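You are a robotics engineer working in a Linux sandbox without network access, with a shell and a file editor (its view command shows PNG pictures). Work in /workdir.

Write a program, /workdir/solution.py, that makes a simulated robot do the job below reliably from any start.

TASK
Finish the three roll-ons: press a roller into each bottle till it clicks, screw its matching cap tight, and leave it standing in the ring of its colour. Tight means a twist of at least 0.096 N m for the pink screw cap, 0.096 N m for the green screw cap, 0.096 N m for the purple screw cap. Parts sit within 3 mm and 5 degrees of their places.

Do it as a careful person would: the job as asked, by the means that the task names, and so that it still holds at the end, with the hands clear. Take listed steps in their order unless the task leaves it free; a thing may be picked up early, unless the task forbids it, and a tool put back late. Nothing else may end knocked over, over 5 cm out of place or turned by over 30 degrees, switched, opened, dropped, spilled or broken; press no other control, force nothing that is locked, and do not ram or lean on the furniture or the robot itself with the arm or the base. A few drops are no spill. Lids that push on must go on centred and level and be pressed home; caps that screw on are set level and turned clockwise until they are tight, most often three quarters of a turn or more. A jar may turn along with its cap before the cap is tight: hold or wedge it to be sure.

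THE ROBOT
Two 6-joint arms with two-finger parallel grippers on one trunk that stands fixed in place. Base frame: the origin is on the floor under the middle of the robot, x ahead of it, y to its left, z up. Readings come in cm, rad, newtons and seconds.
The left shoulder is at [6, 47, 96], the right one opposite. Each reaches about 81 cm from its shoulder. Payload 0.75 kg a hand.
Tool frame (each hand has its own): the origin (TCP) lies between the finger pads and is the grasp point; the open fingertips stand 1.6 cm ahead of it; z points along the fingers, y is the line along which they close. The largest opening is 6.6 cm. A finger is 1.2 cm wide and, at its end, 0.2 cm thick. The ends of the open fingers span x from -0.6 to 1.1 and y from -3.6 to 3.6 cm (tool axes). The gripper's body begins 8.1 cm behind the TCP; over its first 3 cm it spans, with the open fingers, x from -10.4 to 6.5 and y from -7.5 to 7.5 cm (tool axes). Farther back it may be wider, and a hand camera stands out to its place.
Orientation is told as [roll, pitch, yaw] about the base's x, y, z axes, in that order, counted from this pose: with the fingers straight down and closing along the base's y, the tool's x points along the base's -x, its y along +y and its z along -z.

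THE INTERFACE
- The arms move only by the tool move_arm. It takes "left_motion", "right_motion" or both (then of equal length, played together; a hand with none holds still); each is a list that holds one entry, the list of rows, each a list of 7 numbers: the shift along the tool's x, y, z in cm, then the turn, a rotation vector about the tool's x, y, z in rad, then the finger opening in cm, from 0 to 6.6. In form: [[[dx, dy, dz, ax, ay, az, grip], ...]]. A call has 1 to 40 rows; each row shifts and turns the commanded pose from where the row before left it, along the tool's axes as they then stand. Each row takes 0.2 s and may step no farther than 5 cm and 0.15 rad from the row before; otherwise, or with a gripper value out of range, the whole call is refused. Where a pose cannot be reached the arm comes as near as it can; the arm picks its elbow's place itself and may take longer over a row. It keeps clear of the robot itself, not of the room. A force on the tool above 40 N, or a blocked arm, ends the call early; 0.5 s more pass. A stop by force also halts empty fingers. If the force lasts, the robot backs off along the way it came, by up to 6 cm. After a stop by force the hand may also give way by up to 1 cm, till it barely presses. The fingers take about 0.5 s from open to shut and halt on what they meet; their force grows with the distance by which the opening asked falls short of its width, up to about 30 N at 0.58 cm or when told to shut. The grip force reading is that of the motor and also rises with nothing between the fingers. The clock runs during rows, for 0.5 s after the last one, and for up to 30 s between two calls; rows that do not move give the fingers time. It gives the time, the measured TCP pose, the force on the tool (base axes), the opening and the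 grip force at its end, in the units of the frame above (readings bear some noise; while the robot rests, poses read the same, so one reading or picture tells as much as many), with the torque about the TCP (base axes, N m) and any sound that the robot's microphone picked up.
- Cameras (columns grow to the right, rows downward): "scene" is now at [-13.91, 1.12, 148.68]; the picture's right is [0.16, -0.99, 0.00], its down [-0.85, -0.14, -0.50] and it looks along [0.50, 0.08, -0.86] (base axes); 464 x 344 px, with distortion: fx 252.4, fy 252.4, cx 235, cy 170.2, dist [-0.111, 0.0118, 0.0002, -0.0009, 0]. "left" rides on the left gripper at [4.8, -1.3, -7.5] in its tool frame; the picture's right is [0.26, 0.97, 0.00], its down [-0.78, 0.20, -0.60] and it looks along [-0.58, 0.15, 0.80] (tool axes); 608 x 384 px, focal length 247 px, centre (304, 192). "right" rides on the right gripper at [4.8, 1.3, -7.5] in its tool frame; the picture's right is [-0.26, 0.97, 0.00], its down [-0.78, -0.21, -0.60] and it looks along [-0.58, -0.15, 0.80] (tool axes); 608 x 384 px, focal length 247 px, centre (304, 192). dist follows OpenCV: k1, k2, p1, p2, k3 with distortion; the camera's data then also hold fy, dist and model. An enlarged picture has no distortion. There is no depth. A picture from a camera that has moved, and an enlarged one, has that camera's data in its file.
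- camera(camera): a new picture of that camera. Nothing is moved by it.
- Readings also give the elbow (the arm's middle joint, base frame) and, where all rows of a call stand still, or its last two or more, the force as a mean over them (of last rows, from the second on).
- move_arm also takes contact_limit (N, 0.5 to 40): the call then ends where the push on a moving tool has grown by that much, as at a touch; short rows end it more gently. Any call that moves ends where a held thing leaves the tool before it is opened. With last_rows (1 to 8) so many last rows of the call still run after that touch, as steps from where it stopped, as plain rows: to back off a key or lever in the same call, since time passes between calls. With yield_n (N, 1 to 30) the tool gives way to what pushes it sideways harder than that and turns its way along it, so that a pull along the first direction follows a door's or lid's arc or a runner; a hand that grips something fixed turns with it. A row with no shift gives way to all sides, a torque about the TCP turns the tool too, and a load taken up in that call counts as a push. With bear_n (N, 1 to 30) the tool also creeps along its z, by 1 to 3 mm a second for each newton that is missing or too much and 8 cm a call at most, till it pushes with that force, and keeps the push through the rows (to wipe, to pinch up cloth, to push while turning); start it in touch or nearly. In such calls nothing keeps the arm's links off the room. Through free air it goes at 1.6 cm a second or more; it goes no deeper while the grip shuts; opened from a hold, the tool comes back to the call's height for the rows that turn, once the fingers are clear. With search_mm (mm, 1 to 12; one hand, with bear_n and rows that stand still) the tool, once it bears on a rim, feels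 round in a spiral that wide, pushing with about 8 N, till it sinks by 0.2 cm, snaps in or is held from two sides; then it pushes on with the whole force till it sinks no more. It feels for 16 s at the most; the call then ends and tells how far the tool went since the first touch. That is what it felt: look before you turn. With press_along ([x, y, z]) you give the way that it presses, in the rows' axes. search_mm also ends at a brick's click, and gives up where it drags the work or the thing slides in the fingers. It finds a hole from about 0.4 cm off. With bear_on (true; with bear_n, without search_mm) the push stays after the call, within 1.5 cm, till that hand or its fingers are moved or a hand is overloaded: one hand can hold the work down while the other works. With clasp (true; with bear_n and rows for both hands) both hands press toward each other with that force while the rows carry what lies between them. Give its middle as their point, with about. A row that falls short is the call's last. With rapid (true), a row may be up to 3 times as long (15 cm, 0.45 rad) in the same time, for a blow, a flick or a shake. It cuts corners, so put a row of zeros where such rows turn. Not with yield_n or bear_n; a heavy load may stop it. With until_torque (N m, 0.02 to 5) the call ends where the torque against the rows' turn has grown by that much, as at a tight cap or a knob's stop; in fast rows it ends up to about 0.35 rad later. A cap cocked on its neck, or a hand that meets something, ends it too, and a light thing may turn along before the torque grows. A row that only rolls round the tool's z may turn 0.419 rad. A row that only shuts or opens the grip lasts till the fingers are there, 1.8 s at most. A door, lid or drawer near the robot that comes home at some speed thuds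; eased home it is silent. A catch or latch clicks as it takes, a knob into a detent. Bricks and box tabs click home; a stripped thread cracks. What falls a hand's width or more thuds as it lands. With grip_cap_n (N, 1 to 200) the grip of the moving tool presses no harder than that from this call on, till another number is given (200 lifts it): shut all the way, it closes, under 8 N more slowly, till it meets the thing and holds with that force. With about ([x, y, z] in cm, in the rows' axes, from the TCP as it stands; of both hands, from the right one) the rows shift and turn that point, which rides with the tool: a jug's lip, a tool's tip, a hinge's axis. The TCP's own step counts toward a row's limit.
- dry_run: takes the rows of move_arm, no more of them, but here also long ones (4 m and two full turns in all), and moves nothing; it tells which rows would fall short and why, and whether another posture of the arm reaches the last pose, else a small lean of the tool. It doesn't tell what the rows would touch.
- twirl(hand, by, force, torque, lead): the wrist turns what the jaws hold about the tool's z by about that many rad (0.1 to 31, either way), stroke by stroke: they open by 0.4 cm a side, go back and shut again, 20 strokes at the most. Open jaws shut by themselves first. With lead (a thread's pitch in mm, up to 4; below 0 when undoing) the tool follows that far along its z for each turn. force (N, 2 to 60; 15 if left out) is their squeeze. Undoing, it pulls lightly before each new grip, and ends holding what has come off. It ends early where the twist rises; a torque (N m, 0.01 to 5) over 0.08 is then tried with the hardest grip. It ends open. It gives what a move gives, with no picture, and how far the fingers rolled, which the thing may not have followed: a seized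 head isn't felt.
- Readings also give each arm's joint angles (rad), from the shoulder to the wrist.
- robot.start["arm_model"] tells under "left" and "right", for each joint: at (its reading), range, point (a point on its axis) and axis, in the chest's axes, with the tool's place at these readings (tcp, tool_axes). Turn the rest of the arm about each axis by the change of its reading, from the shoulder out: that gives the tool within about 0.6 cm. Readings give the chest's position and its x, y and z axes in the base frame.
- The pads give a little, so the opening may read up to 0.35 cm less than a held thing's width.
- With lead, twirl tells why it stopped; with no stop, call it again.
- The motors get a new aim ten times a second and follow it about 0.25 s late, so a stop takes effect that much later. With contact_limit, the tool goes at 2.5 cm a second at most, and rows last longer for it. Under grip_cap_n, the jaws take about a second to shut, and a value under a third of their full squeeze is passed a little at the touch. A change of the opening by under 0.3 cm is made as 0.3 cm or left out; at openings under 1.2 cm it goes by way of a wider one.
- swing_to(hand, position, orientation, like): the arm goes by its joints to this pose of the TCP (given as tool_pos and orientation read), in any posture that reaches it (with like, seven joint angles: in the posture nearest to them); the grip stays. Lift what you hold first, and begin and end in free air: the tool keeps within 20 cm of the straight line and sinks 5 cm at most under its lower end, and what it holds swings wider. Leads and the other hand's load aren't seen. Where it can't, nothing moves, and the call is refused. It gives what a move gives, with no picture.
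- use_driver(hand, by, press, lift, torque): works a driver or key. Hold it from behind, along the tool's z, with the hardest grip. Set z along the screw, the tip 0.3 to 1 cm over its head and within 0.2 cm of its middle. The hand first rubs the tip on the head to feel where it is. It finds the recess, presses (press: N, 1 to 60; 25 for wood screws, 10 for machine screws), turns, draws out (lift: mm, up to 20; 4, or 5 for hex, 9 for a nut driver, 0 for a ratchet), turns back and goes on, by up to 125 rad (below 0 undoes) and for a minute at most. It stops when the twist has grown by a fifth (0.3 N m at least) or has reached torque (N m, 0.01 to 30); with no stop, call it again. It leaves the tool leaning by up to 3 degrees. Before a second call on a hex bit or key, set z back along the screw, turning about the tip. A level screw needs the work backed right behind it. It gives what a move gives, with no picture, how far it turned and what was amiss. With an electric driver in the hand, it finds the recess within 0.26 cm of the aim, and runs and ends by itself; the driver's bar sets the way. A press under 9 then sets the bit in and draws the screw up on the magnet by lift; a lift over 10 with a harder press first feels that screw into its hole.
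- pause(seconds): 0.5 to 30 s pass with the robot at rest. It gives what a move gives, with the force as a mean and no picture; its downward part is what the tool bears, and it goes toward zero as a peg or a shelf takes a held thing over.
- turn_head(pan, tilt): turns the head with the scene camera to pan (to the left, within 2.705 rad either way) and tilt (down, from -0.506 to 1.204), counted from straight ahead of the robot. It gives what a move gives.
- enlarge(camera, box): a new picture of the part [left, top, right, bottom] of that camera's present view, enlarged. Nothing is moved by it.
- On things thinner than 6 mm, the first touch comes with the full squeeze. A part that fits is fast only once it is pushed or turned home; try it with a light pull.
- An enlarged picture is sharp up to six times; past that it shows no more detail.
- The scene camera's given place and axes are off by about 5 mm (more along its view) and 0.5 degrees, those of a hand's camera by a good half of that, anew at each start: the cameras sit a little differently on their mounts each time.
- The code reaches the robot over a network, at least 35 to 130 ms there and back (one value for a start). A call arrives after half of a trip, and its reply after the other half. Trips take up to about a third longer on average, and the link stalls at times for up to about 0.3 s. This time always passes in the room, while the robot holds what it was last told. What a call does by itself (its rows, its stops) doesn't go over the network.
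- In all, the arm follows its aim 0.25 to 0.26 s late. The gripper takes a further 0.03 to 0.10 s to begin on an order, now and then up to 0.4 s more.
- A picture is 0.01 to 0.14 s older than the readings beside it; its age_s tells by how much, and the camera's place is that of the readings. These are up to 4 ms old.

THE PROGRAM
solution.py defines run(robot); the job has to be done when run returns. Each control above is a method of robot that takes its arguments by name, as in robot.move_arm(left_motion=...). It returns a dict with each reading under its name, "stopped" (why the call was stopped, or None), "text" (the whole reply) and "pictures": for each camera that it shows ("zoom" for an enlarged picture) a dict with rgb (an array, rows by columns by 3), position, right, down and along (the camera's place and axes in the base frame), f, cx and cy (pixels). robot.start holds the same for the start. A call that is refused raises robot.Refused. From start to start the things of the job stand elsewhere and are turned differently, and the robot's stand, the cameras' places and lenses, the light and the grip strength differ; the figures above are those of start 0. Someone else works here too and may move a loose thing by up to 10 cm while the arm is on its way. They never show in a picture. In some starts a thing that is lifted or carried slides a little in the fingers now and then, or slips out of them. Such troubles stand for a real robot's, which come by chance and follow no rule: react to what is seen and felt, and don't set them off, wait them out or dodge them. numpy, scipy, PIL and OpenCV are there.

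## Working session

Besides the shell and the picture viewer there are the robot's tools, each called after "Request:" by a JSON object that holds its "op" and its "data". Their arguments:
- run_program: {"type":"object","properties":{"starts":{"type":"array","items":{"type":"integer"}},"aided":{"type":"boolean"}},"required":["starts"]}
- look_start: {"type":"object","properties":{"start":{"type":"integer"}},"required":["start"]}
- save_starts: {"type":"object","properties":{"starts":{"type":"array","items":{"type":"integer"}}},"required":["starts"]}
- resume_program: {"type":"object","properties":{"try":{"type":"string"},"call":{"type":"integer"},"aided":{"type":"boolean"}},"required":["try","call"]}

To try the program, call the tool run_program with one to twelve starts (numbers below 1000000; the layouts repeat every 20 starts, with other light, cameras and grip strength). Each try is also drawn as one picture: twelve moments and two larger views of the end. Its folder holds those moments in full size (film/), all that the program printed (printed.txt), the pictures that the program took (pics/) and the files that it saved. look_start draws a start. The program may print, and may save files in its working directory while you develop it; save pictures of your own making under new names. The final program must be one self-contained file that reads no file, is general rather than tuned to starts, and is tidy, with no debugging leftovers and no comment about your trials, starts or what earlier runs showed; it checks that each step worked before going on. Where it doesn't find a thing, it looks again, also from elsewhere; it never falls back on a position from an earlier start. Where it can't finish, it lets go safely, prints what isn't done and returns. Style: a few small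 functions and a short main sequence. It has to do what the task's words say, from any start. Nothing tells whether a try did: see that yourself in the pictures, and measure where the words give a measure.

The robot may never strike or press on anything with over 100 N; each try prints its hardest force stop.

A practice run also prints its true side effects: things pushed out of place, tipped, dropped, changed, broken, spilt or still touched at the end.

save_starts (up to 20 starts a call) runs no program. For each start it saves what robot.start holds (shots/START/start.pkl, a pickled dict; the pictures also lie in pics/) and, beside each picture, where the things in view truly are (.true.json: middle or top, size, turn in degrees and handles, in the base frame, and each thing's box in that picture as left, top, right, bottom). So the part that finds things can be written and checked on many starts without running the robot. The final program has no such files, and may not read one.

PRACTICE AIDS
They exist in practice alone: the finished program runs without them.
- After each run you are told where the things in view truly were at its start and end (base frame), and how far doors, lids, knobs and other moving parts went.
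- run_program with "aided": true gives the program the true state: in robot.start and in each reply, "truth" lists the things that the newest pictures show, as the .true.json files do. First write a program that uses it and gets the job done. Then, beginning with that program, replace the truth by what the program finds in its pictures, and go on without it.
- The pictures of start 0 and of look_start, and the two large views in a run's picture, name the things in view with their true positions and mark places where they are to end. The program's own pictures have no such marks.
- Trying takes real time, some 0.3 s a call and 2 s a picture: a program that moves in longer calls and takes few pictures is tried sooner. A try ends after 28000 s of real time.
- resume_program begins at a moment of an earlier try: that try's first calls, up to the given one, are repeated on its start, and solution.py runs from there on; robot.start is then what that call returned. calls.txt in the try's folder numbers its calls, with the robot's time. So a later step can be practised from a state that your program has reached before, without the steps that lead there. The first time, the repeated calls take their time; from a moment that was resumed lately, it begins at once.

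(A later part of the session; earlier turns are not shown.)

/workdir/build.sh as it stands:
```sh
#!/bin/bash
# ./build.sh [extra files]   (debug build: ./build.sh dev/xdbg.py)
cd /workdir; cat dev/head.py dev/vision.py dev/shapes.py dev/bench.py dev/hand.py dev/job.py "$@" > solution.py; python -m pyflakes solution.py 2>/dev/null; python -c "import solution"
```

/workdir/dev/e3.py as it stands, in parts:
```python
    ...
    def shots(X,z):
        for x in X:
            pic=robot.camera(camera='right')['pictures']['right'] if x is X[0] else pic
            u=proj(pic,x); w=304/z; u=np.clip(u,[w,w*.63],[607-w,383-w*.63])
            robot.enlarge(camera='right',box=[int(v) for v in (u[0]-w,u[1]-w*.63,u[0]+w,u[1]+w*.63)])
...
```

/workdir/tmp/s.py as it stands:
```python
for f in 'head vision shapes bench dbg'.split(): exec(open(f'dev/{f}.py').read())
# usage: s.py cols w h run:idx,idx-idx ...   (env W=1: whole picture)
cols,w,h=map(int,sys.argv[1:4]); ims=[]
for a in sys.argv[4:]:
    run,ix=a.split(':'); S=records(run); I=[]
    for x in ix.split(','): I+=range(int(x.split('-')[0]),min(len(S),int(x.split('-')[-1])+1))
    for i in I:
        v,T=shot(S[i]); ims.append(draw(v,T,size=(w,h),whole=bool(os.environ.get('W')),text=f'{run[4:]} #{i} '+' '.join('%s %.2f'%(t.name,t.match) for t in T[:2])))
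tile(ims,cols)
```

```bash
cd /workdir
sed -n 148,170p runs/022_start0/calls.txt; cat dev/hand.py | sed -n 1,175p
```

```text
148 226.1 s move_arm
149 227.3 s move_arm
150 228.5 s move_arm
151 229.9 s move_arm
152 231.1 s move_arm
153 236.7 s move_arm
154 238.9 s move_arm
155 240.3 s move_arm
156 241.8 s move_arm
157 243.8 s move_arm
158 245.4 s move_arm
159 246.8 s move_arm
160 248.6 s move_arm
161 250.2 s move_arm
162 251.8 s move_arm
163 253.2 s move_arm
164 256.4 s move_arm
165 257.9 s move_arm
166 259.9 s move_arm
167 261.8 s swing_to
168 263.6 s move_arm
169 267.1 s swing_to
170 267.1 s camera


FINGER = np.array([[1.24, 1.22, -0.5], [0.81, 0.31, 1.6], [0.81, 0, 1.6], [-0.14, 0, 1.6], [-1.26, 0.31, -1.5],
                   [-2.3, 0.6, -4.5], [2.0, 3.0, -4.5], [2.0, 0.3, -4.5]])
STIFFNESS = np.array([45, 300, 330, 20, 50, 20])


class Hand:
    """One arm with its camera: where it is read to be, and the joint angles that it was last told."""

    def __init__(self, robot, side):
        self.robot, self.side = robot, side
        model, chest = robot.start["arm_model"][side], np.array(robot.start["chest position"])
        self.zero, self.pivots, self.hinges = (np.delete(model[k], 2, 0) for k in ("at", "point", "axis"))
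        self.pivots, self.hinges = self.pivots + chest, unit(self.hinges)
        self.home = np.array(model["tcp"]) + chest, Rotation.from_matrix(np.transpose(model["tool_axes"])).as_matrix()
        self.rest = self.pivots[1] + [22, 0, 7]
        self.slack = np.array([[-3, -40, -8, -3, -8, -4], [3, -4, 4, 3, 0, 4]]) / 1000
        self.note(robot.start)
        self.told, self.grip, self.plumb = self.joints, 6.6, UP
        self.lens = self.cast = self.mount = self.bias = self.held = self.floor = None

    def note(self, reply):
        self.reply, self.opening = reply, reply[self.side + "_opening"]
        self.pos = np.array(reply[self.side + "_tool_pos"])
        self.rot = Rotation.from_euler("xyz", reply[self.side + "_orientation"]).as_matrix() @ DOWN
        self.joints = self.inverse(self.pos, self.rot, np.delete(reply[self.side + "_joint angles"], 2))
        if reply.get("stopped") or "out of reach" in reply["text"]:
            self.told = self.joints
        check(not reply.get("stopped") or "torque" in reply["stopped"], reply.get("stopped"))

    def forward(self, joints):
        """The tool's place and axes at these joint angles, and how they change with each."""
        rot, shift, hinges, pivots = np.eye(3), np.zeros(3), [], []
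        for hinge, pivot, angle in zip(self.hinges, self.pivots, joints - self.zero):
            hinges.append(rot @ hinge)
            pivots.append(rot @ pivot + shift)
            rot = rot @ turn(hinge * angle)
            shift = pivots[-1] - rot @ pivot
        pos = rot @ self.home[0] + shift
        return pos, rot @ self.home[1], np.c_[np.cross(hinges, pos - pivots), hinges].T

    def inverse(self, pos, rot, joints):
        weights = np.array([1, 1, 1, 20, 20, 20])
        for _ in range(30):
            now, axes, rates = self.forward(joints)
            miss, rates = weights * np.r_[pos - now, turn_of(rot @ axes.T)], weights[:, None] * rates
            if abs(miss).max() < 1e-3:
                break
            step = np.linalg.solve(rates.T @ rates + 0.01 * np.eye(6), rates.T @ miss)
            joints = joints + step * min(1, 0.3 / abs(step).max())
        return joints

    def heading(self, point):
        """Axes whose x points from the shoulder toward a place."""
        way = point - self.pivots[0]
        return turn(UP * np.arctan2(way[1], way[0]))

    def facing(self, point, tilt, roll=0.0, up=UP):
        """Tool axes that point away from the shoulder, tilted from straight down."""
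        return turn(between(UP, up)) @ self.heading(point) @ turn([0, -tilt, 0]) @ DOWN @ turn([0, 0, roll])

    def posture(self, pos, rot):
        tilt = np.arccos(np.clip(-rot[2, 2], -1, 1))
        roll = turn_of(self.facing(pos, tilt).T @ rot)[2]
        return self.inverse(pos, rot, np.array([turn_of(self.heading(pos))[2], 0.6, 1.3, 0, 1.2 - tilt, roll]))

    def best_tilt(self, points, least):
        """The tilt at which neither elbow nor wrist is near straight at any of these points."""
        def ease(tilt):
            postures = np.array([self.posture(point, self.facing(point, tilt)) for point in points])
            return min(postures[:, 2].min() - 0.25, postures[:, 4].min(), 0.5)
        return max(np.arange(least, 1.0, 0.04), key=ease)

    def hold(self, thing):
        self.held = thing.moved(self.rot.T, -self.pos @ self.rot)

    def load(self):
        return self.held.moved(self.rot, self.pos)

    def swing(self, pos, rot):
        before, self.told = self.joints, self.posture(pos, rot)
        pos, rot, _ = self.forward(self.told)
        self.note(self.robot.swing_to(hand=self.side, position=pos.tolist(), like=np.insert(self.told, 2, 0).tolist(),
                                      orientation=Rotation.from_matrix(rot @ DOWN).as_euler("xyz").tolist()))
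        self.learn((self.joints - before) * (abs(self.joints - before) > 0.03), before)

    def steer(self, *goals, pace=1.0, **options):
        """Tells the joints these angles one after the other; pace is in cm a row."""
        rows = []
        for goal in goals:
            (pos, rot, _), (end, axes, _) = self.forward(self.told), self.forward(goal)
            twist = turn_of(rot.T @ axes)
            count = int(max(np.linalg.norm(end - pos) / pace, np.linalg.norm(twist) / 0.12)) + 1
            rows += [[*((end - pos) @ rot @ turn(twist * i / count) / count), *(twist / count), self.grip] for i in range(count)]
            self.told = goal
        self.play(rows + [[0] * 6 + [self.grip]], **options)

    def play(self, rows, **options):
        for first in range(0, len(rows), 40):
            self.note(self.robot.move_arm(**{self.side + "_motion": [np.array(rows[first:first + 40]).tolist()]}, **options))

    def glide(self, pos, rot, pace=1.0, **options):
        """Moves the tool to a pose as read, first taking up the slack of each joint that has to turn."""
        before, rates, self.bias = self.joints, self.forward(self.joints)[2], None
        way = self.inverse(pos, rot, before) - before
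        if np.linalg.norm(pos - self.pos) < 0.4 and np.linalg.norm(turn_of(rot @ self.rot.T)) < 0.015:
            way = np.r_[np.linalg.solve(rates[:3, :3], pos - self.pos), 0, 0, 0]
        lead, asked = self.told - before, abs(way) > [0.0005, 0.001, 0.001, 0.003, 0.003, 0.004]
        taut = np.where(way > 0, np.maximum(lead, self.slack[1]), np.minimum(lead, self.slack[0]))
        taut = before + np.where(asked, taut, lead)
        self.steer(taut, taut + way, pace=pace, **options)
        self.learn(way * asked, before)

    def learn(self, way, before):
        """Notes by how much each joint lags when it turns that way."""
        lead = self.told - self.joints
        for joint in np.flatnonzero((way != 0) & (abs(lead - self.slack.mean(0)) < 0.04)):
            side = int(way[joint] > 0)
            moved = (self.joints - before)[joint] * np.sign(way[joint]) > 0.002
            self.slack[side, joint] += (0.6 if moved else 1.0) * (lead[joint] - self.slack[side, joint])

    def reach(self, pos, rot, near=0.06, height=0.15, pace=1.0):
        """Glides to a pose until the tool is that near across and in height; a miss in height alone is let be."""
        for attempt in range(8):
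            miss = pos - self.pos
            if attempt and np.hypot(*miss[:2]) < near and abs(miss[2]) < height and np.linalg.norm(turn_of(rot @ self.rot.T)) < 0.02:
                return True
            self.glide(pos - UP * miss[2] * (attempt and abs(miss[2]) < height / 2), rot, pace)
        return False

    def press(self, pos, rot, force, pace=0.3, **options):
        """Holds a pose while pushing with a force; the aim is bent by as much as the soft joints give."""
        hold = self.inverse(pos, rot, self.joints)
        rates = self.forward(hold)[2]
        if self.bias is None:
            self.bias = np.r_[self.told[0] - self.joints[0], self.slack[1, 1], self.slack.mean(0)[2:]]
        self.steer(hold + self.bias + force @ rates[:3] / 100 / STIFFNESS, pace=pace, **options)
        miss, twist = pos - self.pos, turn_of(rot @ self.rot.T)
        miss, twist = (v - unit(force) * (v @ unit(force)) for v in (miss, twist))
        self.bias = self.bias + np.clip(0.7 * np.linalg.solve(rates, np.r_[miss, twist]), -0.01, 0.01)

    def parked(self):
        return np.linalg.norm(self.pos - self.rest) < 3

    def park(self):
        """Rises, and goes aside where it hides nothing from the head."""
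        if self.pos[2] < self.rest[2] - 10:
            self.glide(np.r_[self.pos[:2], self.rest[2] - 9], self.rot, 2.5)
        if not self.parked():
            self.swing(self.rest, self.facing(self.rest, 0))

    def jaws(self, opening, force=200):
        self.grip = opening
        self.play([[0.0] * 6 + [opening]] * 3, grip_cap_n=force)

    def fingers(self):
        """The corners of both fingers in the tool's axes."""
        return [(FINGER + [0, self.opening / 2, 0]) * [1, side, 1] for side in (1, -1)]

    def calibrate(self):
        """Takes the camera's tint from the board, and its true place from the outline of the fingers."""
        self.note(self.robot.pause(seconds=1))
        picture = self.robot.camera(camera=self.side)["pictures"][self.side]
        self.lens = {**picture, **{k: picture[k] @ self.rot for k in ("right", "down", "along")}}
        self.lens["position"] = (picture["position"] - self.pos) @ self.rot
        self.cast, self.mount = colour_cast(picture["rgb"]), np.zeros(3)
        view = View(self.lens, self.cast)
        points, normals = [], []
        for corners, side in zip(self.fingers(), (-1, 1)):
            for i, count in ((0, 14), (2, 6), (3, 14)):
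                points += list(corners[i] + np.outer(np.linspace(0.15, 0.9, count), corners[i + 1] - corners[i]))
                normals += [unit(view.project(corners[i + 1]) - view.project(corners[i]))[::-1] * [side, -side]] * count
        grid, light = np.mgrid[-1:1:11j, -1:1:11j, -1:1:11j].reshape(3, -1).T, view.rgb.max(2)
        for span, band in ((0.9, 5), (0.27, 2.5), (0.08, 1.2), (0.03, 1.0)):
```

```bash
cd /workdir && cat build.sh && cat dev/head.py dev/vision.py dev/shapes.py
```

```text
#!/bin/bash
# ./build.sh [extra files]   (debug build: ./build.sh dev/xdbg.py)
cd /workdir; cat dev/head.py dev/vision.py dev/shapes.py dev/bench.py dev/hand.py dev/job.py "$@" > solution.py; python -m pyflakes solution.py 2>/dev/null; python -c "import solution"
import cv2
import numpy as np
from scipy.ndimage import gaussian_filter1d, map_coordinates
from scipy.spatial.transform import Rotation

UP = np.array([0.0, 0.0, 1.0])
DOWN = np.diag([-1.0, 1.0, -1.0])
HUES = {"purple": 58, "green": -132, "pink": 7}
WOOD = np.array([0.09, -0.19])


class Trouble(Exception):
    """A step did not go as it should."""


def check(condition, complaint):
    if not condition:
        raise Trouble(complaint)


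def unit(v):
    return v / np.maximum(np.linalg.norm(v, axis=-1, keepdims=True), 1e-9)


def turn(vector):
    return Rotation.from_rotvec(vector).as_matrix()


def turn_of(matrix):
    return Rotation.from_matrix(matrix).as_rotvec()


def between(a, b):
    """The shortest rotation vector that takes direction a to direction b."""
    return unit(np.cross(a, b)) * np.arctan2(np.linalg.norm(np.cross(a, b)), a @ b)


def gap(points, a, b):
    """How far points lie from the line between a and b, as seen from above."""
    points, way = (points - a)[..., :2], (b - a)[..., :2]
    share = np.clip((points * way).sum(-1) / ((way * way).sum(-1) + 1e-9), 0, 1)
    return np.linalg.norm(points - share[..., None] * way, axis=-1)


class Shape:
    """A round body: its profile (radius, height, painted) from foot to top, and circles that show on it."""

    def __init__(self, name, profile, marks=(), dish=0.0):
        self.r, self.z, self.paint = np.array(profile, float).T
        self.z = self.z + 1e-5 * np.arange(len(self.z))
        self.name, self.marks, self.dish = name, marks, dish
        self.height, self.radius, self.flat = self.z[-1], self.r.max(), self.z[-1] < 0.1

    def hit(self, points, directions):
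        """Which rays, given in the body's own axes, pass through it, and the paint that they meet."""
        p = points[:, None] + directions[:, None] * np.geomspace(0.05, 16, 90)[:, None]
        reach = np.interp(p[..., 2], self.z, self.r - 0.015, left=-1, right=-1)
        inside = (np.hypot(p[..., 0], p[..., 1]) < reach) & (p[..., 2] < self.height - self.dish)
        heights = p[np.arange(len(p)), inside.argmax(1), 2]
        return inside.any(1), inside.any(1) * self.paint[np.searchsorted(self.z, heights) - 1]

    def edges(self, eye, spacing):
        """Rows of (point, tangent, outward, painted outline) as seen from eye = (x, 0, z)."""
        normals = unit(np.c_[np.diff(self.z), -np.diff(self.r)])
        rows = []

        def add(r, z, phi, along, normal, paint):
            r, z, phi = np.broadcast_arrays(r, z, phi)
            c, s, one = np.cos(phi), np.sin(phi), np.ones(len(phi))
            tangent = np.c_[-s, c, 0 * s] if along is None else np.c_[along[0] * c, along[0] * s, along[1] * one]
            rows.append(np.c_[r * c, r * s, z, tangent, normal[0] * c, normal[0] * s, normal[1] * one, paint * one])

        def circle(r):
            return np.linspace(-np.pi, np.pi, max(12, int(2 * np.pi * r / spacing)), endpoint=False)

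        for i, (nr, nz) in enumerate(normals):
            r, z, length = self.r[i], self.z[i], np.hypot(self.r[i + 1] - self.r[i], self.z[i + 1] - self.z[i])
            cosine = (r - nz / nr * (eye[2] - z)) / eye[0]
            if abs(cosine) < 1 and length > spacing / 2:
                t = np.arange(spacing / 2, length, spacing)
                for side in (1, -1):
                    add(r - nz * t, z + nr * t, side * np.arccos(cosine), (-nz, nr), (nr, nz), self.paint[i])
            if i and r > 0:
                phi = circle(r)
                facing = [n[0] * (eye[0] * np.cos(phi) - r) + n[1] * (eye[2] - z) > 0 for n in normals[i - 1:i + 1]]
                add(r, z, phi[facing[0] != facing[1]], None, normals[i - 1] + normals[i], self.paint[i - 1:i + 1].max())
        for r, z, *away in self.marks:
            add(r, z, circle(r), None, away or (1, 0), 2 if away else np.nan)
        rows = np.vstack(rows)
        rows = rows[~self.hit(rows[:, :3], unit(eye - rows[:, :3]))[0]]
        rows[:, 9] -= self.hit(rows[:, :3], unit(rows[:, :3] - eye))[1]
        rows[rows[:, 9] < 0, 6:] *= -1
        return rows


class Thing:
    """A shape of some colour with its foot at a place and its axis in a direction."""

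    def __init__(self, shape, colour, foot, axis=UP):
        self.shape, self.colour, self.foot, self.axis = shape, colour, np.array(foot, float), unit(np.array(axis, float))
        self.match = 0.0

    def __str__(self):
        return f"the {self.colour} {self.shape.name}"

    def at(self, height):
        return self.foot + height * self.axis

    def moved(self, rotation, shift):
        return Thing(self.shape, self.colour, rotation @ self.foot + shift, rotation @ self.axis)

    def axes(self, eye):
        y = unit(np.cross(self.axis, eye - self.foot + [1e-6, 2e-6, 0]))
        return np.array([np.cross(y, self.axis), y, self.axis])


def chroma(rgb):
    light = np.log(cv2.GaussianBlur(rgb, (0, 0), 0.8) + 8)
    return light[..., [0, 2]] - light[..., [1]]


def colour_cast(rgb):
    """The tint of a camera, from the yellowest large surface in its picture: the wooden board."""
    tints = chroma(rgb.astype(np.float32))[rgb.max(2) > 70]
    yellow = tints @ unit(WOOD)
    counts, levels = np.histogram(yellow, 100, (-0.2, 0.8))
    share = gaussian_filter1d(counts / len(yellow), 2)
    peaks = [i for i in range(1, 99) if share[i - 1] <= share[i] > max(share[i + 1], 0.003)]
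    return np.median(tints[abs(yellow - levels[peaks[-1]]) < 0.05], 0) - WOOD


class View:
    """A picture without distortion, and its camera."""

    def __init__(self, picture, cast, shift=0.0):
        self.rgb = picture["rgb"].astype(np.float32)
        self.axes = Rotation.from_matrix([picture[k] for k in ("right", "down", "along")]).as_matrix()
        self.eye = np.array(picture["position"]) + shift
        self.f, self.centre = picture["f"], np.array([picture["cx"], picture["cy"]]) - 0.5
        self.tint = chroma(self.rgb) - cast
        self.free = np.ones(self.rgb.shape[:2], np.uint8)

    def project(self, points):
        p = (points - self.eye) @ self.axes.T
        return p[..., :2] / np.maximum(p[..., 2:], 0.5) * self.f + self.centre

    def ray(self, pixel):
        return np.append((pixel - self.centre) / self.f, 1) @ self.axes

    def depth(self, point):
        return (point - self.eye) @ self.axes[2]

    def paint(self, colour):
        """How much each pixel looks like that colour, from 0 to 1."""
        a, b = self.tint[..., 0], self.tint[..., 1]
        if colour == "white":
            return np.clip((0.32 - np.hypot(a, b)) / 0.2, -1, 1)
        c, s = np.cos(np.radians(HUES[colour])), np.sin(np.radians(HUES[colour]))
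        return np.clip((a * c + b * s - 1.3 * abs(b * c - a * s) - 0.06) / 0.12, 0, 1)

    def cover(self, points, rim):
        """Masks out what lies within these points, and a rim of so many pixels."""
        hull = cv2.convexHull(np.rint(self.project(points)).astype(np.int32))
        cv2.fillConvexPoly(self.free, hull, 0)
        cv2.polylines(self.free, [hull], True, 0, int(rim))

    def sample(self, image, pixels):
        return map_coordinates(image, np.moveaxis(pixels, -1, 0)[::-1], order=1, mode="constant")

    def outline(self, thing, spacing=4.0):
        """A thing's visible edges: points, their pixels, the outward direction there, and which border its paint."""
        axes = thing.axes(self.eye)
        size = max(self.depth(thing.at(thing.shape.height / 2)), 3) / self.f
        rows = thing.shape.edges(axes @ (self.eye - thing.foot), np.clip(spacing * size, 0.03, 0.3))
        points = rows[:, :3] @ axes + thing.foot
        pixels = self.project(points)
        tangent, outward = (self.project(points + 0.01 * rows[:, k:k + 3] @ axes) - pixels for k in (3, 6))
        normals = unit(tangent)[:, ::-1] * [1, -1]
        normals *= np.where((normals * outward).sum(1) < 0, -1, 1)[:, None]
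        return points, pixels, normals, rows[:, 9] > 0

    def scores(self, thing):
        """How well a thing's outline fits its colour for each shift in the picture, and the pixel that is not shifted."""
        _, pixels, normals, painted = self.outline(thing, 2)
        pixels, normals = pixels[painted], normals[painted]
        size = thing.shape.radius * self.f / self.depth(thing.at(thing.shape.height / 2))
        shrink = min(1.0, 14 / size)
        band = 0.2 if thing.shape.flat else 0.3
        middle = self.project(thing.at(thing.shape.height / 2))
        reach = int(abs(pixels - middle).max() * shrink) + 7
        mask = np.zeros((2 * reach + 1, 2 * reach + 1), np.float32)
        for offset in (-band, -band / 2, band / 2, band):
            spots = np.rint((pixels - middle + normals * offset * size / (1 + thing.shape.flat)) * shrink).astype(int) + reach
            np.add.at(mask, (spots[:, 1], spots[:, 0]), -np.sign(offset) / (2 * len(pixels)))
        paint = cv2.resize(self.paint(thing.colour) * self.free, None, fx=shrink, fy=shrink, interpolation=cv2.INTER_AREA)
        score = cv2.filter2D(paint, -1, mask, borderType=cv2.BORDER_CONSTANT)
        return cv2.resize(score, self.free.shape[::-1], interpolation=cv2.INTER_CUBIC), middle

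    def search(self, thing, within):
        """The ray along which a thing's colour shows best, within so many cm of its place."""
        middle = thing.at(thing.shape.height / 2)
        depth, (rows, columns), peaks = self.depth(middle), np.indices(self.free.shape), []
        for deeper in np.array([-1, 0, 1]) * min(0.5 * within / depth, 0.12):
            score, (u, v) = self.scores(thing.moved(np.eye(3), (middle - self.eye) * deeper))
            peaks.append(cv2.minMaxLoc(score - 0.15 * (np.hypot(columns - u, rows - v) * depth / self.f / within) ** 4)[1::2])
        return self.ray(np.array(max(peaks)[1]))

    def nearest_edges(self, pixels, normals, reach, paint, painted, rough):
        """How far out along each normal the best edge lies, how strong it is, and whether it is in plain view."""
        steps = np.arange(-np.ceil(reach) - 5, np.ceil(reach) + 6)
        sideways = normals[:, None, None, ::-1] * [1, -1] * np.array([-1.5, 0, 1.5])[:, None]
        spots = pixels[:, None, None] + normals[:, None, None] * steps[:, None, None] + sideways

        def slope(layer, blur):
            return gaussian_filter1d(self.sample(layer, spots).mean(2), blur, order=1)

        border = np.maximum(-slope(paint, 1.6), 0) / 0.06
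        strength = border if rough else np.linalg.norm([slope(self.rgb[..., k], 1.0) for k in range(3)], axis=0) / 3
        crest = (strength >= np.roll(strength, 1, 1)) & (strength >= np.roll(strength, -1, 1)) & (abs(steps) <= reach + 0.5)
        merit = crest * np.sqrt(strength) * np.exp(-0.5 * (steps / reach) ** 2)
        merit[painted] *= np.clip(border[painted], 0.1, 1)
        n, k = np.arange(len(pixels)), np.clip(merit.argmax(1), 1, len(steps) - 2)
        before, peak, after = (strength[n, k + d] for d in (-1, 0, 1))
        found = steps[k] + np.clip(0.5 * (before - after) / np.minimum(before - 2 * peak + after, -1e-6), -0.5, 0.5)
        clear = self.sample(self.free, pixels + normals * found[:, None]) * self.sample(self.free, pixels) > 0
        return found, np.clip(peak - 0.3, 0, 1) * (merit[n, k] > 0) * clear, clear

    def refine(self, thing, expected, doubt, rough=True):
        """Fits place and axis to the edges; doubt tells how far x, y, z and the two leans may be from the expected."""
        height = thing.shape.height / 2
        size = thing.shape.radius * self.f / self.depth(thing.at(height))
        paint = self.paint(thing.colour)
        for stage, reach in enumerate([0.25, 0.18, 0.12, 0.08] * rough + [0.08, 0.06, 0.04, 0.03, 0.03], -4 * rough):
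            reach = max(size * reach, 1.5)
            points, pixels, normals, painted = self.outline(thing)
            if stage < 0:
                points, pixels, normals, painted = points[painted], pixels[painted], normals[painted], painted[painted]
            found, weight, clear = self.nearest_edges(pixels, normals, reach, paint, painted, stage < 0)
            middle, across = thing.at(height), thing.axes(self.eye)[:2]
            ways = [*np.eye(3), *(np.cross(a, points - middle) for a in across)]
            slope = np.array([((self.project(points + 1e-3 * w) - pixels) * normals).sum(1) / 1e-3 for w in ways]).T
            hold = np.array(doubt) ** -2.0 * (0.05 * size ** 2 if stage < 0 else 4)
            back = np.r_[expected.at(height) - middle, across @ between(thing.axis, expected.axis)]
            step = np.zeros(5)
            for spread in np.geomspace(reach, max(reach / 4, 0.6), 6):
                w = weight / (1 + ((found - slope @ step) / spread) ** 2) ** 2
                step = np.linalg.solve(slope.T * w @ slope + np.diag(hold), slope.T * w @ found + hold * back)
            axis = turn(step[3:] @ across) @ thing.axis
            thing = Thing(thing.shape, thing.colour, middle + step[:3] - height * axis, axis)
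        close = abs(found - slope @ step) < max(1.0, 0.015 * size)
        thing.match = (close * (weight > 0.2)).sum() / max(clear.sum(), 0.35 * len(clear), 1)
        return thing

    def locate(self, thing, within, rise, lean):
        """Finds a thing that may be off by within across, by rise in height and by lean (rad), from several starts."""
        ray, middle = self.search(thing, within), thing.at(thing.shape.height / 2)
        doubt = np.array([within, within, rise, lean, lean])
        spread = np.linalg.norm(ray / doubt[:3]) ** -1
        depth = ray / doubt[:3] ** 2 @ (middle - self.eye) * spread ** 2
        starts = [thing.moved(np.eye(3), self.eye + ray * (depth + k * spread) - middle) for k in (0, -0.8, 0.8)]
        across, top = thing.axes(self.eye)[:2], starts[0].at(0.8 * thing.shape.height)
        for angle in np.arange(6 * (lean > 0.04)) * np.pi / 3:
            leaning = turn(0.9 * lean * np.array([np.sin(angle), np.cos(angle)]) @ across)
            starts.append(starts[0].moved(leaning, top - leaning @ top))
        best = max((self.refine(start, thing, doubt) for start in starts), key=lambda t: t.match)
        return self.refine(best, thing, doubt, rough=False)


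BOARD_LENGTH, STAND_TOP, WELL_DEPTH, ROLLER_SEAT, CAP_REST, CAP_SEAT = 64.0, 2.6, 2.35, 6.98, 7.0, 6.55
BALL = [(0.78 * np.cos(a), 1.76 + 0.78 * np.sin(a), 1) for a in (0.6, 0.8, 1.0, 1.2, 1.4)] + [(0, 2.54, 1)]
HOUSING = [(1.05, 0.7, 1), (1.05, 0.9, 1), (0.975, 0.94, 1), (0.975, 1.71, 1), (0.83, 2.035, 1), (0.72, 2.035, 1)] + BALL
COLLARS = [(1.05, 0.9), (0.975, 0.94), (0.83, 2.035)]
BODY = [(0, 0, 1), (1.505, 0, 1), (1.6, 0.1, 1), (1.6, 2.17, 0), (1.6, 5.39, 1), (1.6, 5.95, 1), (1.487, 6.256, 1), (1.04, 6.41, 1)]
LABEL = [(1.61, 2.17, 0, 1), (1.61, 5.39, 0, -1)]
LID = [(1.41, 0, 1), (1.45, 0.045, 1), (1.45, 3.29, 1), (1.297, 3.447, 1), (0, 3.447, 1)]

ROLLER = Shape("roller", [(0, 0, 1), (0.63, 0, 1), (0.74, 0.15, 1), (0.74, 0.7, 1)] + HOUSING, COLLARS)
CUPPED = Shape("roller", [(0, -0.2, -1), (1.3, -0.2, -1), (1.3, 0.636, -1), (1.244, 0.7, -1)] + HOUSING,
               COLLARS + [(1.3, 0.636), (1.05, 0.7, 0, -1)])
CAP = Shape("cap", [(0, 0, 1)] + LID, [(1.45, 3.29)])
RING = Shape("ring", [(0, 0, 1), (2.45, 0, 1), (2.45, 0.01, 1), (0, 0.01, 1)], [(1.858, 0.02, -1, 0)])
STAND = Shape("stand", [(0, 0, 1), (3.5, 0, 1), (3.5, STAND_TOP, 1), (0, STAND_TOP, 1)])
TRUNK = Shape("bottle", BODY + [(0, 6.41, 1)], LABEL)
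OPEN = Shape("bottle", BODY + [(1.04, 7.5, 1), (1.055, 7.64, 1), (1.0, 7.68, 1), (0, 7.68, 1)],
             LABEL + [(0.748, 7.615), (1.055, 7.64)], dish=0.14)
LOADED = Shape("bottle", BODY + [(r, z + ROLLER_SEAT, 0) for r, z, _ in HOUSING], LABEL + [(1.05, 7.68, 0, 1), (0.83, 9.015)])
LOOSE, TIGHT = (Shape("bottle", BODY + [(1.04, seat, 1)] + [(r, z + seat, 1) for r, z, _ in LID], LABEL + [(1.45, seat + 3.29)])
                for seat in (CAP_REST, CAP_SEAT))
```

```bash
cd /workdir && cat dev/bench.py dev/hand.py
```

```text
def board_outline(rgb):
    """The pixels round the largest patch of wood."""
    wood = np.linalg.norm(chroma(rgb.astype(np.float32)) - colour_cast(rgb) - WOOD, axis=2) < 0.09
    wood = cv2.morphologyEx((wood & (rgb.max(2) > 60)).astype(np.uint8), cv2.MORPH_OPEN, np.ones((3, 3)))
    patches = cv2.findContours(wood, cv2.RETR_EXTERNAL, cv2.CHAIN_APPROX_SIMPLE)[0]
    return cv2.convexHull(max(patches, key=cv2.contourArea))


class Bench:
    """The board and what stands on it, as the head's camera shows them."""

    def __init__(self, picture, states):
        self.view, self.things = View(picture, colour_cast(picture["rgb"])), []
        self.outline = board_outline(picture["rgb"])
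        rays = np.array([self.view.ray(pixel) for pixel in self.outline[:, 0]])
        self.level = self.view.eye[2] - BOARD_LENGTH / max(cv2.minAreaRect((rays[:, :2] / rays[:, 2:]).astype(np.float32))[1])
        self.edge = np.array([self.ground(pixel, 0) for pixel in self.outline[:, 0]])
        self.bottles = {colour: self.find(states[colour] or TIGHT, colour, 0.15) for colour in HUES}
        self.caps = {colour: self.find(CAP, colour, 0.4) for colour in HUES}
        self.rings = {colour: self.find(RING, colour, 0.06, STAND_TOP) for colour in HUES}
        for ring in filter(None, self.rings.values()):
            self.view.cover(self.view.outline(Thing(STAND, ring.colour, ring.at(-STAND_TOP)))[0], 3)
        self.rollers = list(filter(None, [self.find(CUPPED, "white", 0.15, 0.2) for _ in HUES]))

    def ground(self, pixel, height):
        ray = self.view.ray(pixel)
        return self.view.eye + ray * (self.level + height - self.view.eye[2]) / ray[2]

    def find(self, shape, colour, least, raised=0.0):
        """The likeliest thing of a kind on the board, if any; it is masked out for the searches that follow."""
        view, middle = self.view, shape.height / 2
        score = view.scores(Thing(shape, colour, self.edge.mean(0) + UP * raised))[0]
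        score *= cv2.dilate(cv2.fillConvexPoly(np.zeros_like(score), self.outline, 1), np.ones((15, 15))) * view.free
        best = None
        for _ in range(3):
            _, peak, _, pixel = cv2.minMaxLoc(score)
            cv2.circle(score, pixel, 14, 0, -1)
            thing = Thing(shape, colour, self.ground(np.array(pixel), raised + middle) - UP * middle)
            thing = view.refine(thing, thing, [0.5, 0.5, 0.3, 0.01, 0.01])
            if peak * thing.match > least:
                best, least = thing, peak * thing.match
        if best:
            best.merit = least
            view.cover(view.outline(best)[0], 5)
            self.things.append(best)
        return best

    def others(self, thing):
        return [other for other in self.things if np.hypot(*(other.foot - thing.foot)[:2]) > 2.2]

    def top(self, thing):
        return thing.at(thing.shape.height)[2] - self.level

    def clearance(self, load, a, b):
        """How high over the board a thing has to go to pass all others between two places."""
        return max([0] + [self.top(other) for other in self.others(load) if gap(other.foot, a, b) < other.shape.radius + 3])


FINGER = np.array([[1.24, 1.22, -0.5], [0.81, 0.31, 1.6], [0.81, 0, 1.6], [-0.14, 0, 1.6], [-1.26, 0.31, -1.5],
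                   [-2.3, 0.6, -4.5], [2.0, 3.0, -4.5], [2.0, 0.3, -4.5]])
STIFFNESS = np.array([45, 300, 330, 20, 50, 20])


class Hand:
    """One arm with its camera: where it is read to be, and the joint angles that it was last told."""

    def __init__(self, robot, side):
        self.robot, self.side = robot, side
        model, chest = robot.start["arm_model"][side], np.array(robot.start["chest position"])
        self.zero, self.pivots, self.hinges = (np.delete(model[k], 2, 0) for k in ("at", "point", "axis"))
        self.pivots, self.hinges = self.pivots + chest, unit(self.hinges)
        self.home = np.array(model["tcp"]) + chest, Rotation.from_matrix(np.transpose(model["tool_axes"])).as_matrix()
        self.rest = self.pivots[1] + [22, 0, 7]
        self.slack = np.array([[-3, -40, -8, -3, -8, -4], [3, -4, 4, 3, 0, 4]]) / 1000
        self.note(robot.start)
        self.told, self.grip, self.plumb = self.joints, 6.6, UP
        self.lens = self.cast = self.mount = self.bias = self.held = self.floor = None

    def note(self, reply):
        self.reply, self.opening = reply, reply[self.side + "_opening"]
        self.pos = np.array(reply[self.side + "_tool_pos"])
        self.rot = Rotation.from_euler("xyz", reply[self.side + "_orientation"]).as_matrix() @ DOWN
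        self.joints = self.inverse(self.pos, self.rot, np.delete(reply[self.side + "_joint angles"], 2))
        if reply.get("stopped") or "out of reach" in reply["text"]:
            self.told = self.joints
        check(not reply.get("stopped") or "torque" in reply["stopped"], reply.get("stopped"))

    def forward(self, joints):
        """The tool's place and axes at these joint angles, and how they change with each."""
        rot, shift, hinges, pivots = np.eye(3), np.zeros(3), [], []
        for hinge, pivot, angle in zip(self.hinges, self.pivots, joints - self.zero):
            hinges.append(rot @ hinge)
            pivots.append(rot @ pivot + shift)
            rot = rot @ turn(hinge * angle)
            shift = pivots[-1] - rot @ pivot
        pos = rot @ self.home[0] + shift
        return pos, rot @ self.home[1], np.c_[np.cross(hinges, pos - pivots), hinges].T

    def inverse(self, pos, rot, joints):
        weights = np.array([1, 1, 1, 20, 20, 20])
        for _ in range(30):
            now, axes, rates = self.forward(joints)
            miss, rates = weights * np.r_[pos - now, turn_of(rot @ axes.T)], weights[:, None] * rates
            if abs(miss).max() < 1e-3:
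                break
            step = np.linalg.solve(rates.T @ rates + 0.01 * np.eye(6), rates.T @ miss)
            joints = joints + step * min(1, 0.3 / abs(step).max())
        return joints

    def heading(self, point):
        """Axes whose x points from the shoulder toward a place."""
        way = point - self.pivots[0]
        return turn(UP * np.arctan2(way[1], way[0]))

    def facing(self, point, tilt, roll=0.0, up=UP):
        """Tool axes that point away from the shoulder, tilted from straight down."""
        return turn(between(UP, up)) @ self.heading(point) @ turn([0, -tilt, 0]) @ DOWN @ turn([0, 0, roll])

    def posture(self, pos, rot):
        tilt = np.arccos(np.clip(-rot[2, 2], -1, 1))
        roll = turn_of(self.facing(pos, tilt).T @ rot)[2]
        return self.inverse(pos, rot, np.array([turn_of(self.heading(pos))[2], 0.6, 1.3, 0, 1.2 - tilt, roll]))

    def best_tilt(self, points, least):
        """The tilt at which neither elbow nor wrist is near straight at any of these points."""
        def ease(tilt):
            postures = np.array([self.posture(point, self.facing(point, tilt)) for point in points])
            return min(postures[:, 2].min() - 0.25, postures[:, 4].min(), 0.5)
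        return max(np.arange(least, 1.0, 0.04), key=ease)

    def hold(self, thing):
        self.held = thing.moved(self.rot.T, -self.pos @ self.rot)

    def load(self):
        return self.held.moved(self.rot, self.pos)

    def swing(self, pos, rot):
        before, self.told = self.joints, self.posture(pos, rot)
        pos, rot, _ = self.forward(self.told)
        self.note(self.robot.swing_to(hand=self.side, position=pos.tolist(), like=np.insert(self.told, 2, 0).tolist(),
                                      orientation=Rotation.from_matrix(rot @ DOWN).as_euler("xyz").tolist()))
        self.learn((self.joints - before) * (abs(self.joints - before) > 0.03), before)

    def steer(self, *goals, pace=1.0, **options):
        """Tells the joints these angles one after the other; pace is in cm a row."""
        rows = []
        for goal in goals:
            (pos, rot, _), (end, axes, _) = self.forward(self.told), self.forward(goal)
            twist = turn_of(rot.T @ axes)
            count = int(max(np.linalg.norm(end - pos) / pace, np.linalg.norm(twist) / 0.12)) + 1
            rows += [[*((end - pos) @ rot @ turn(twist * i / count) / count), *(twist / count), self.grip] for i in range(count)]
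            self.told = goal
        self.play(rows + [[0] * 6 + [self.grip]], **options)

    def play(self, rows, **options):
        for first in range(0, len(rows), 40):
            self.note(self.robot.move_arm(**{self.side + "_motion": [np.array(rows[first:first + 40]).tolist()]}, **options))

    def glide(self, pos, rot, pace=1.0, **options):
        """Moves the tool to a pose as read, first taking up the slack of each joint that has to turn."""
        before, rates, self.bias = self.joints, self.forward(self.joints)[2], None
        way = self.inverse(pos, rot, before) - before
        if np.linalg.norm(pos - self.pos) < 0.4 and np.linalg.norm(turn_of(rot @ self.rot.T)) < 0.015:
            way = np.r_[np.linalg.solve(rates[:3, :3], pos - self.pos), 0, 0, 0]
        lead, asked = self.told - before, abs(way) > [0.0005, 0.001, 0.001, 0.003, 0.003, 0.004]
        taut = np.where(way > 0, np.maximum(lead, self.slack[1]), np.minimum(lead, self.slack[0]))
        taut = before + np.where(asked, taut, lead)
        self.steer(taut, taut + way, pace=pace, **options)
        self.learn(way * asked, before)

    def learn(self, way, before):
        """Notes by how much each joint lags when it turns that way."""
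        lead = self.told - self.joints
        for joint in np.flatnonzero((way != 0) & (abs(lead - self.slack.mean(0)) < 0.04)):
            side = int(way[joint] > 0)
            moved = (self.joints - before)[joint] * np.sign(way[joint]) > 0.002
            self.slack[side, joint] += (0.6 if moved else 1.0) * (lead[joint] - self.slack[side, joint])

    def reach(self, pos, rot, near=0.06, height=0.15, pace=1.0):
        """Glides to a pose until the tool is that near across and in height; a miss in height alone is let be."""
        for attempt in range(8):
            miss = pos - self.pos
            if attempt and np.hypot(*miss[:2]) < near and abs(miss[2]) < height and np.linalg.norm(turn_of(rot @ self.rot.T)) < 0.02:
                return True
            self.glide(pos - UP * miss[2] * (attempt and abs(miss[2]) < height / 2), rot, pace)
        return False

    def press(self, pos, rot, force, pace=0.3, **options):
        """Holds a pose while pushing with a force; the aim is bent by as much as the soft joints give."""
        hold = self.inverse(pos, rot, self.joints)
        rates = self.forward(hold)[2]
        if self.bias is None:
            self.bias = np.r_[self.told[0] - self.joints[0], self.slack[1, 1], self.slack.mean(0)[2:]]
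        self.steer(hold + self.bias + force @ rates[:3] / 100 / STIFFNESS, pace=pace, **options)
        miss, twist = pos - self.pos, turn_of(rot @ self.rot.T)
        miss, twist = (v - unit(force) * (v @ unit(force)) for v in (miss, twist))
        self.bias = self.bias + np.clip(0.7 * np.linalg.solve(rates, np.r_[miss, twist]), -0.01, 0.01)

    def parked(self):
        return np.linalg.norm(self.pos - self.rest) < 3

    def park(self):
        """Rises, and goes aside where it hides nothing from the head."""
        if self.pos[2] < self.rest[2] - 10:
            self.glide(np.r_[self.pos[:2], self.rest[2] - 9], self.rot, 2.5)
        if not self.parked():
            self.swing(self.rest, self.facing(self.rest, 0))

    def jaws(self, opening, force=200):
        self.grip = opening
        self.play([[0.0] * 6 + [opening]] * 3, grip_cap_n=force)

    def fingers(self):
        """The corners of both fingers in the tool's axes."""
        return [(FINGER + [0, self.opening / 2, 0]) * [1, side, 1] for side in (1, -1)]

    def calibrate(self):
        """Takes the camera's tint from the board, and its true place from the outline of the fingers."""
        self.note(self.robot.pause(seconds=1))
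        picture = self.robot.camera(camera=self.side)["pictures"][self.side]
        self.lens = {**picture, **{k: picture[k] @ self.rot for k in ("right", "down", "along")}}
        self.lens["position"] = (picture["position"] - self.pos) @ self.rot
        self.cast, self.mount = colour_cast(picture["rgb"]), np.zeros(3)
        view = View(self.lens, self.cast)
        points, normals = [], []
        for corners, side in zip(self.fingers(), (-1, 1)):
            for i, count in ((0, 14), (2, 6), (3, 14)):
                points += list(corners[i] + np.outer(np.linspace(0.15, 0.9, count), corners[i + 1] - corners[i]))
                normals += [unit(view.project(corners[i + 1]) - view.project(corners[i]))[::-1] * [side, -side]] * count
        grid, light = np.mgrid[-1:1:11j, -1:1:11j, -1:1:11j].reshape(3, -1).T, view.rgb.max(2)
        for span, band in ((0.9, 5), (0.27, 2.5), (0.08, 1.2), (0.03, 1.0)):
            shifts = self.mount + grid * span
            pixels = view.project(points - shifts[:, None])
            step = sum(np.sign(b) * view.sample(light, pixels + b * np.array(normals)) for b in band * np.array([-1, -0.5, 0.5, 1]))
            self.mount = shifts[step.sum(1).argmax()]

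    def look(self, things, margin):
        """An enlarged picture of these things, with the fingers masked out."""
        wide = View(self.lens, 0, self.mount)
        ends = np.array([(t.at(h) - self.pos) @ self.rot for t in things for h in (0, t.shape.height)])
        room = (max(t.shape.radius for t in things) + margin) * wide.f / np.maximum(wide.depth(ends), 5)[:, None]
        size = np.array(wide.free.shape[::-1])
        low, high = (np.clip(edge, 0, size) for edge in ((wide.project(ends) - room).min(0), (wide.project(ends) + room).max(0)))
        half = size / 2 * max(*((high - low) / size), 1 / 5)
        middle = np.clip((low + high) / 2, half, size - half)
        picture = self.robot.enlarge(camera=self.side, box=np.rint(np.r_[middle - half, middle + half]).astype(int).tolist())
        view = View(picture["pictures"]["zoom"], self.cast)
        self.rot = Rotation.from_matrix(view.axes.T @ wide.axes).as_matrix()
        self.pos = view.eye - self.rot @ self.lens["position"]
        self.joints = self.inverse(self.pos, self.rot, self.joints)
        view.eye = view.eye + self.rot @ self.mount
        for corners in self.fingers():
            view.cover(self.pos + corners @ self.rot.T, 5 + view.f / 100)
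        return view
```

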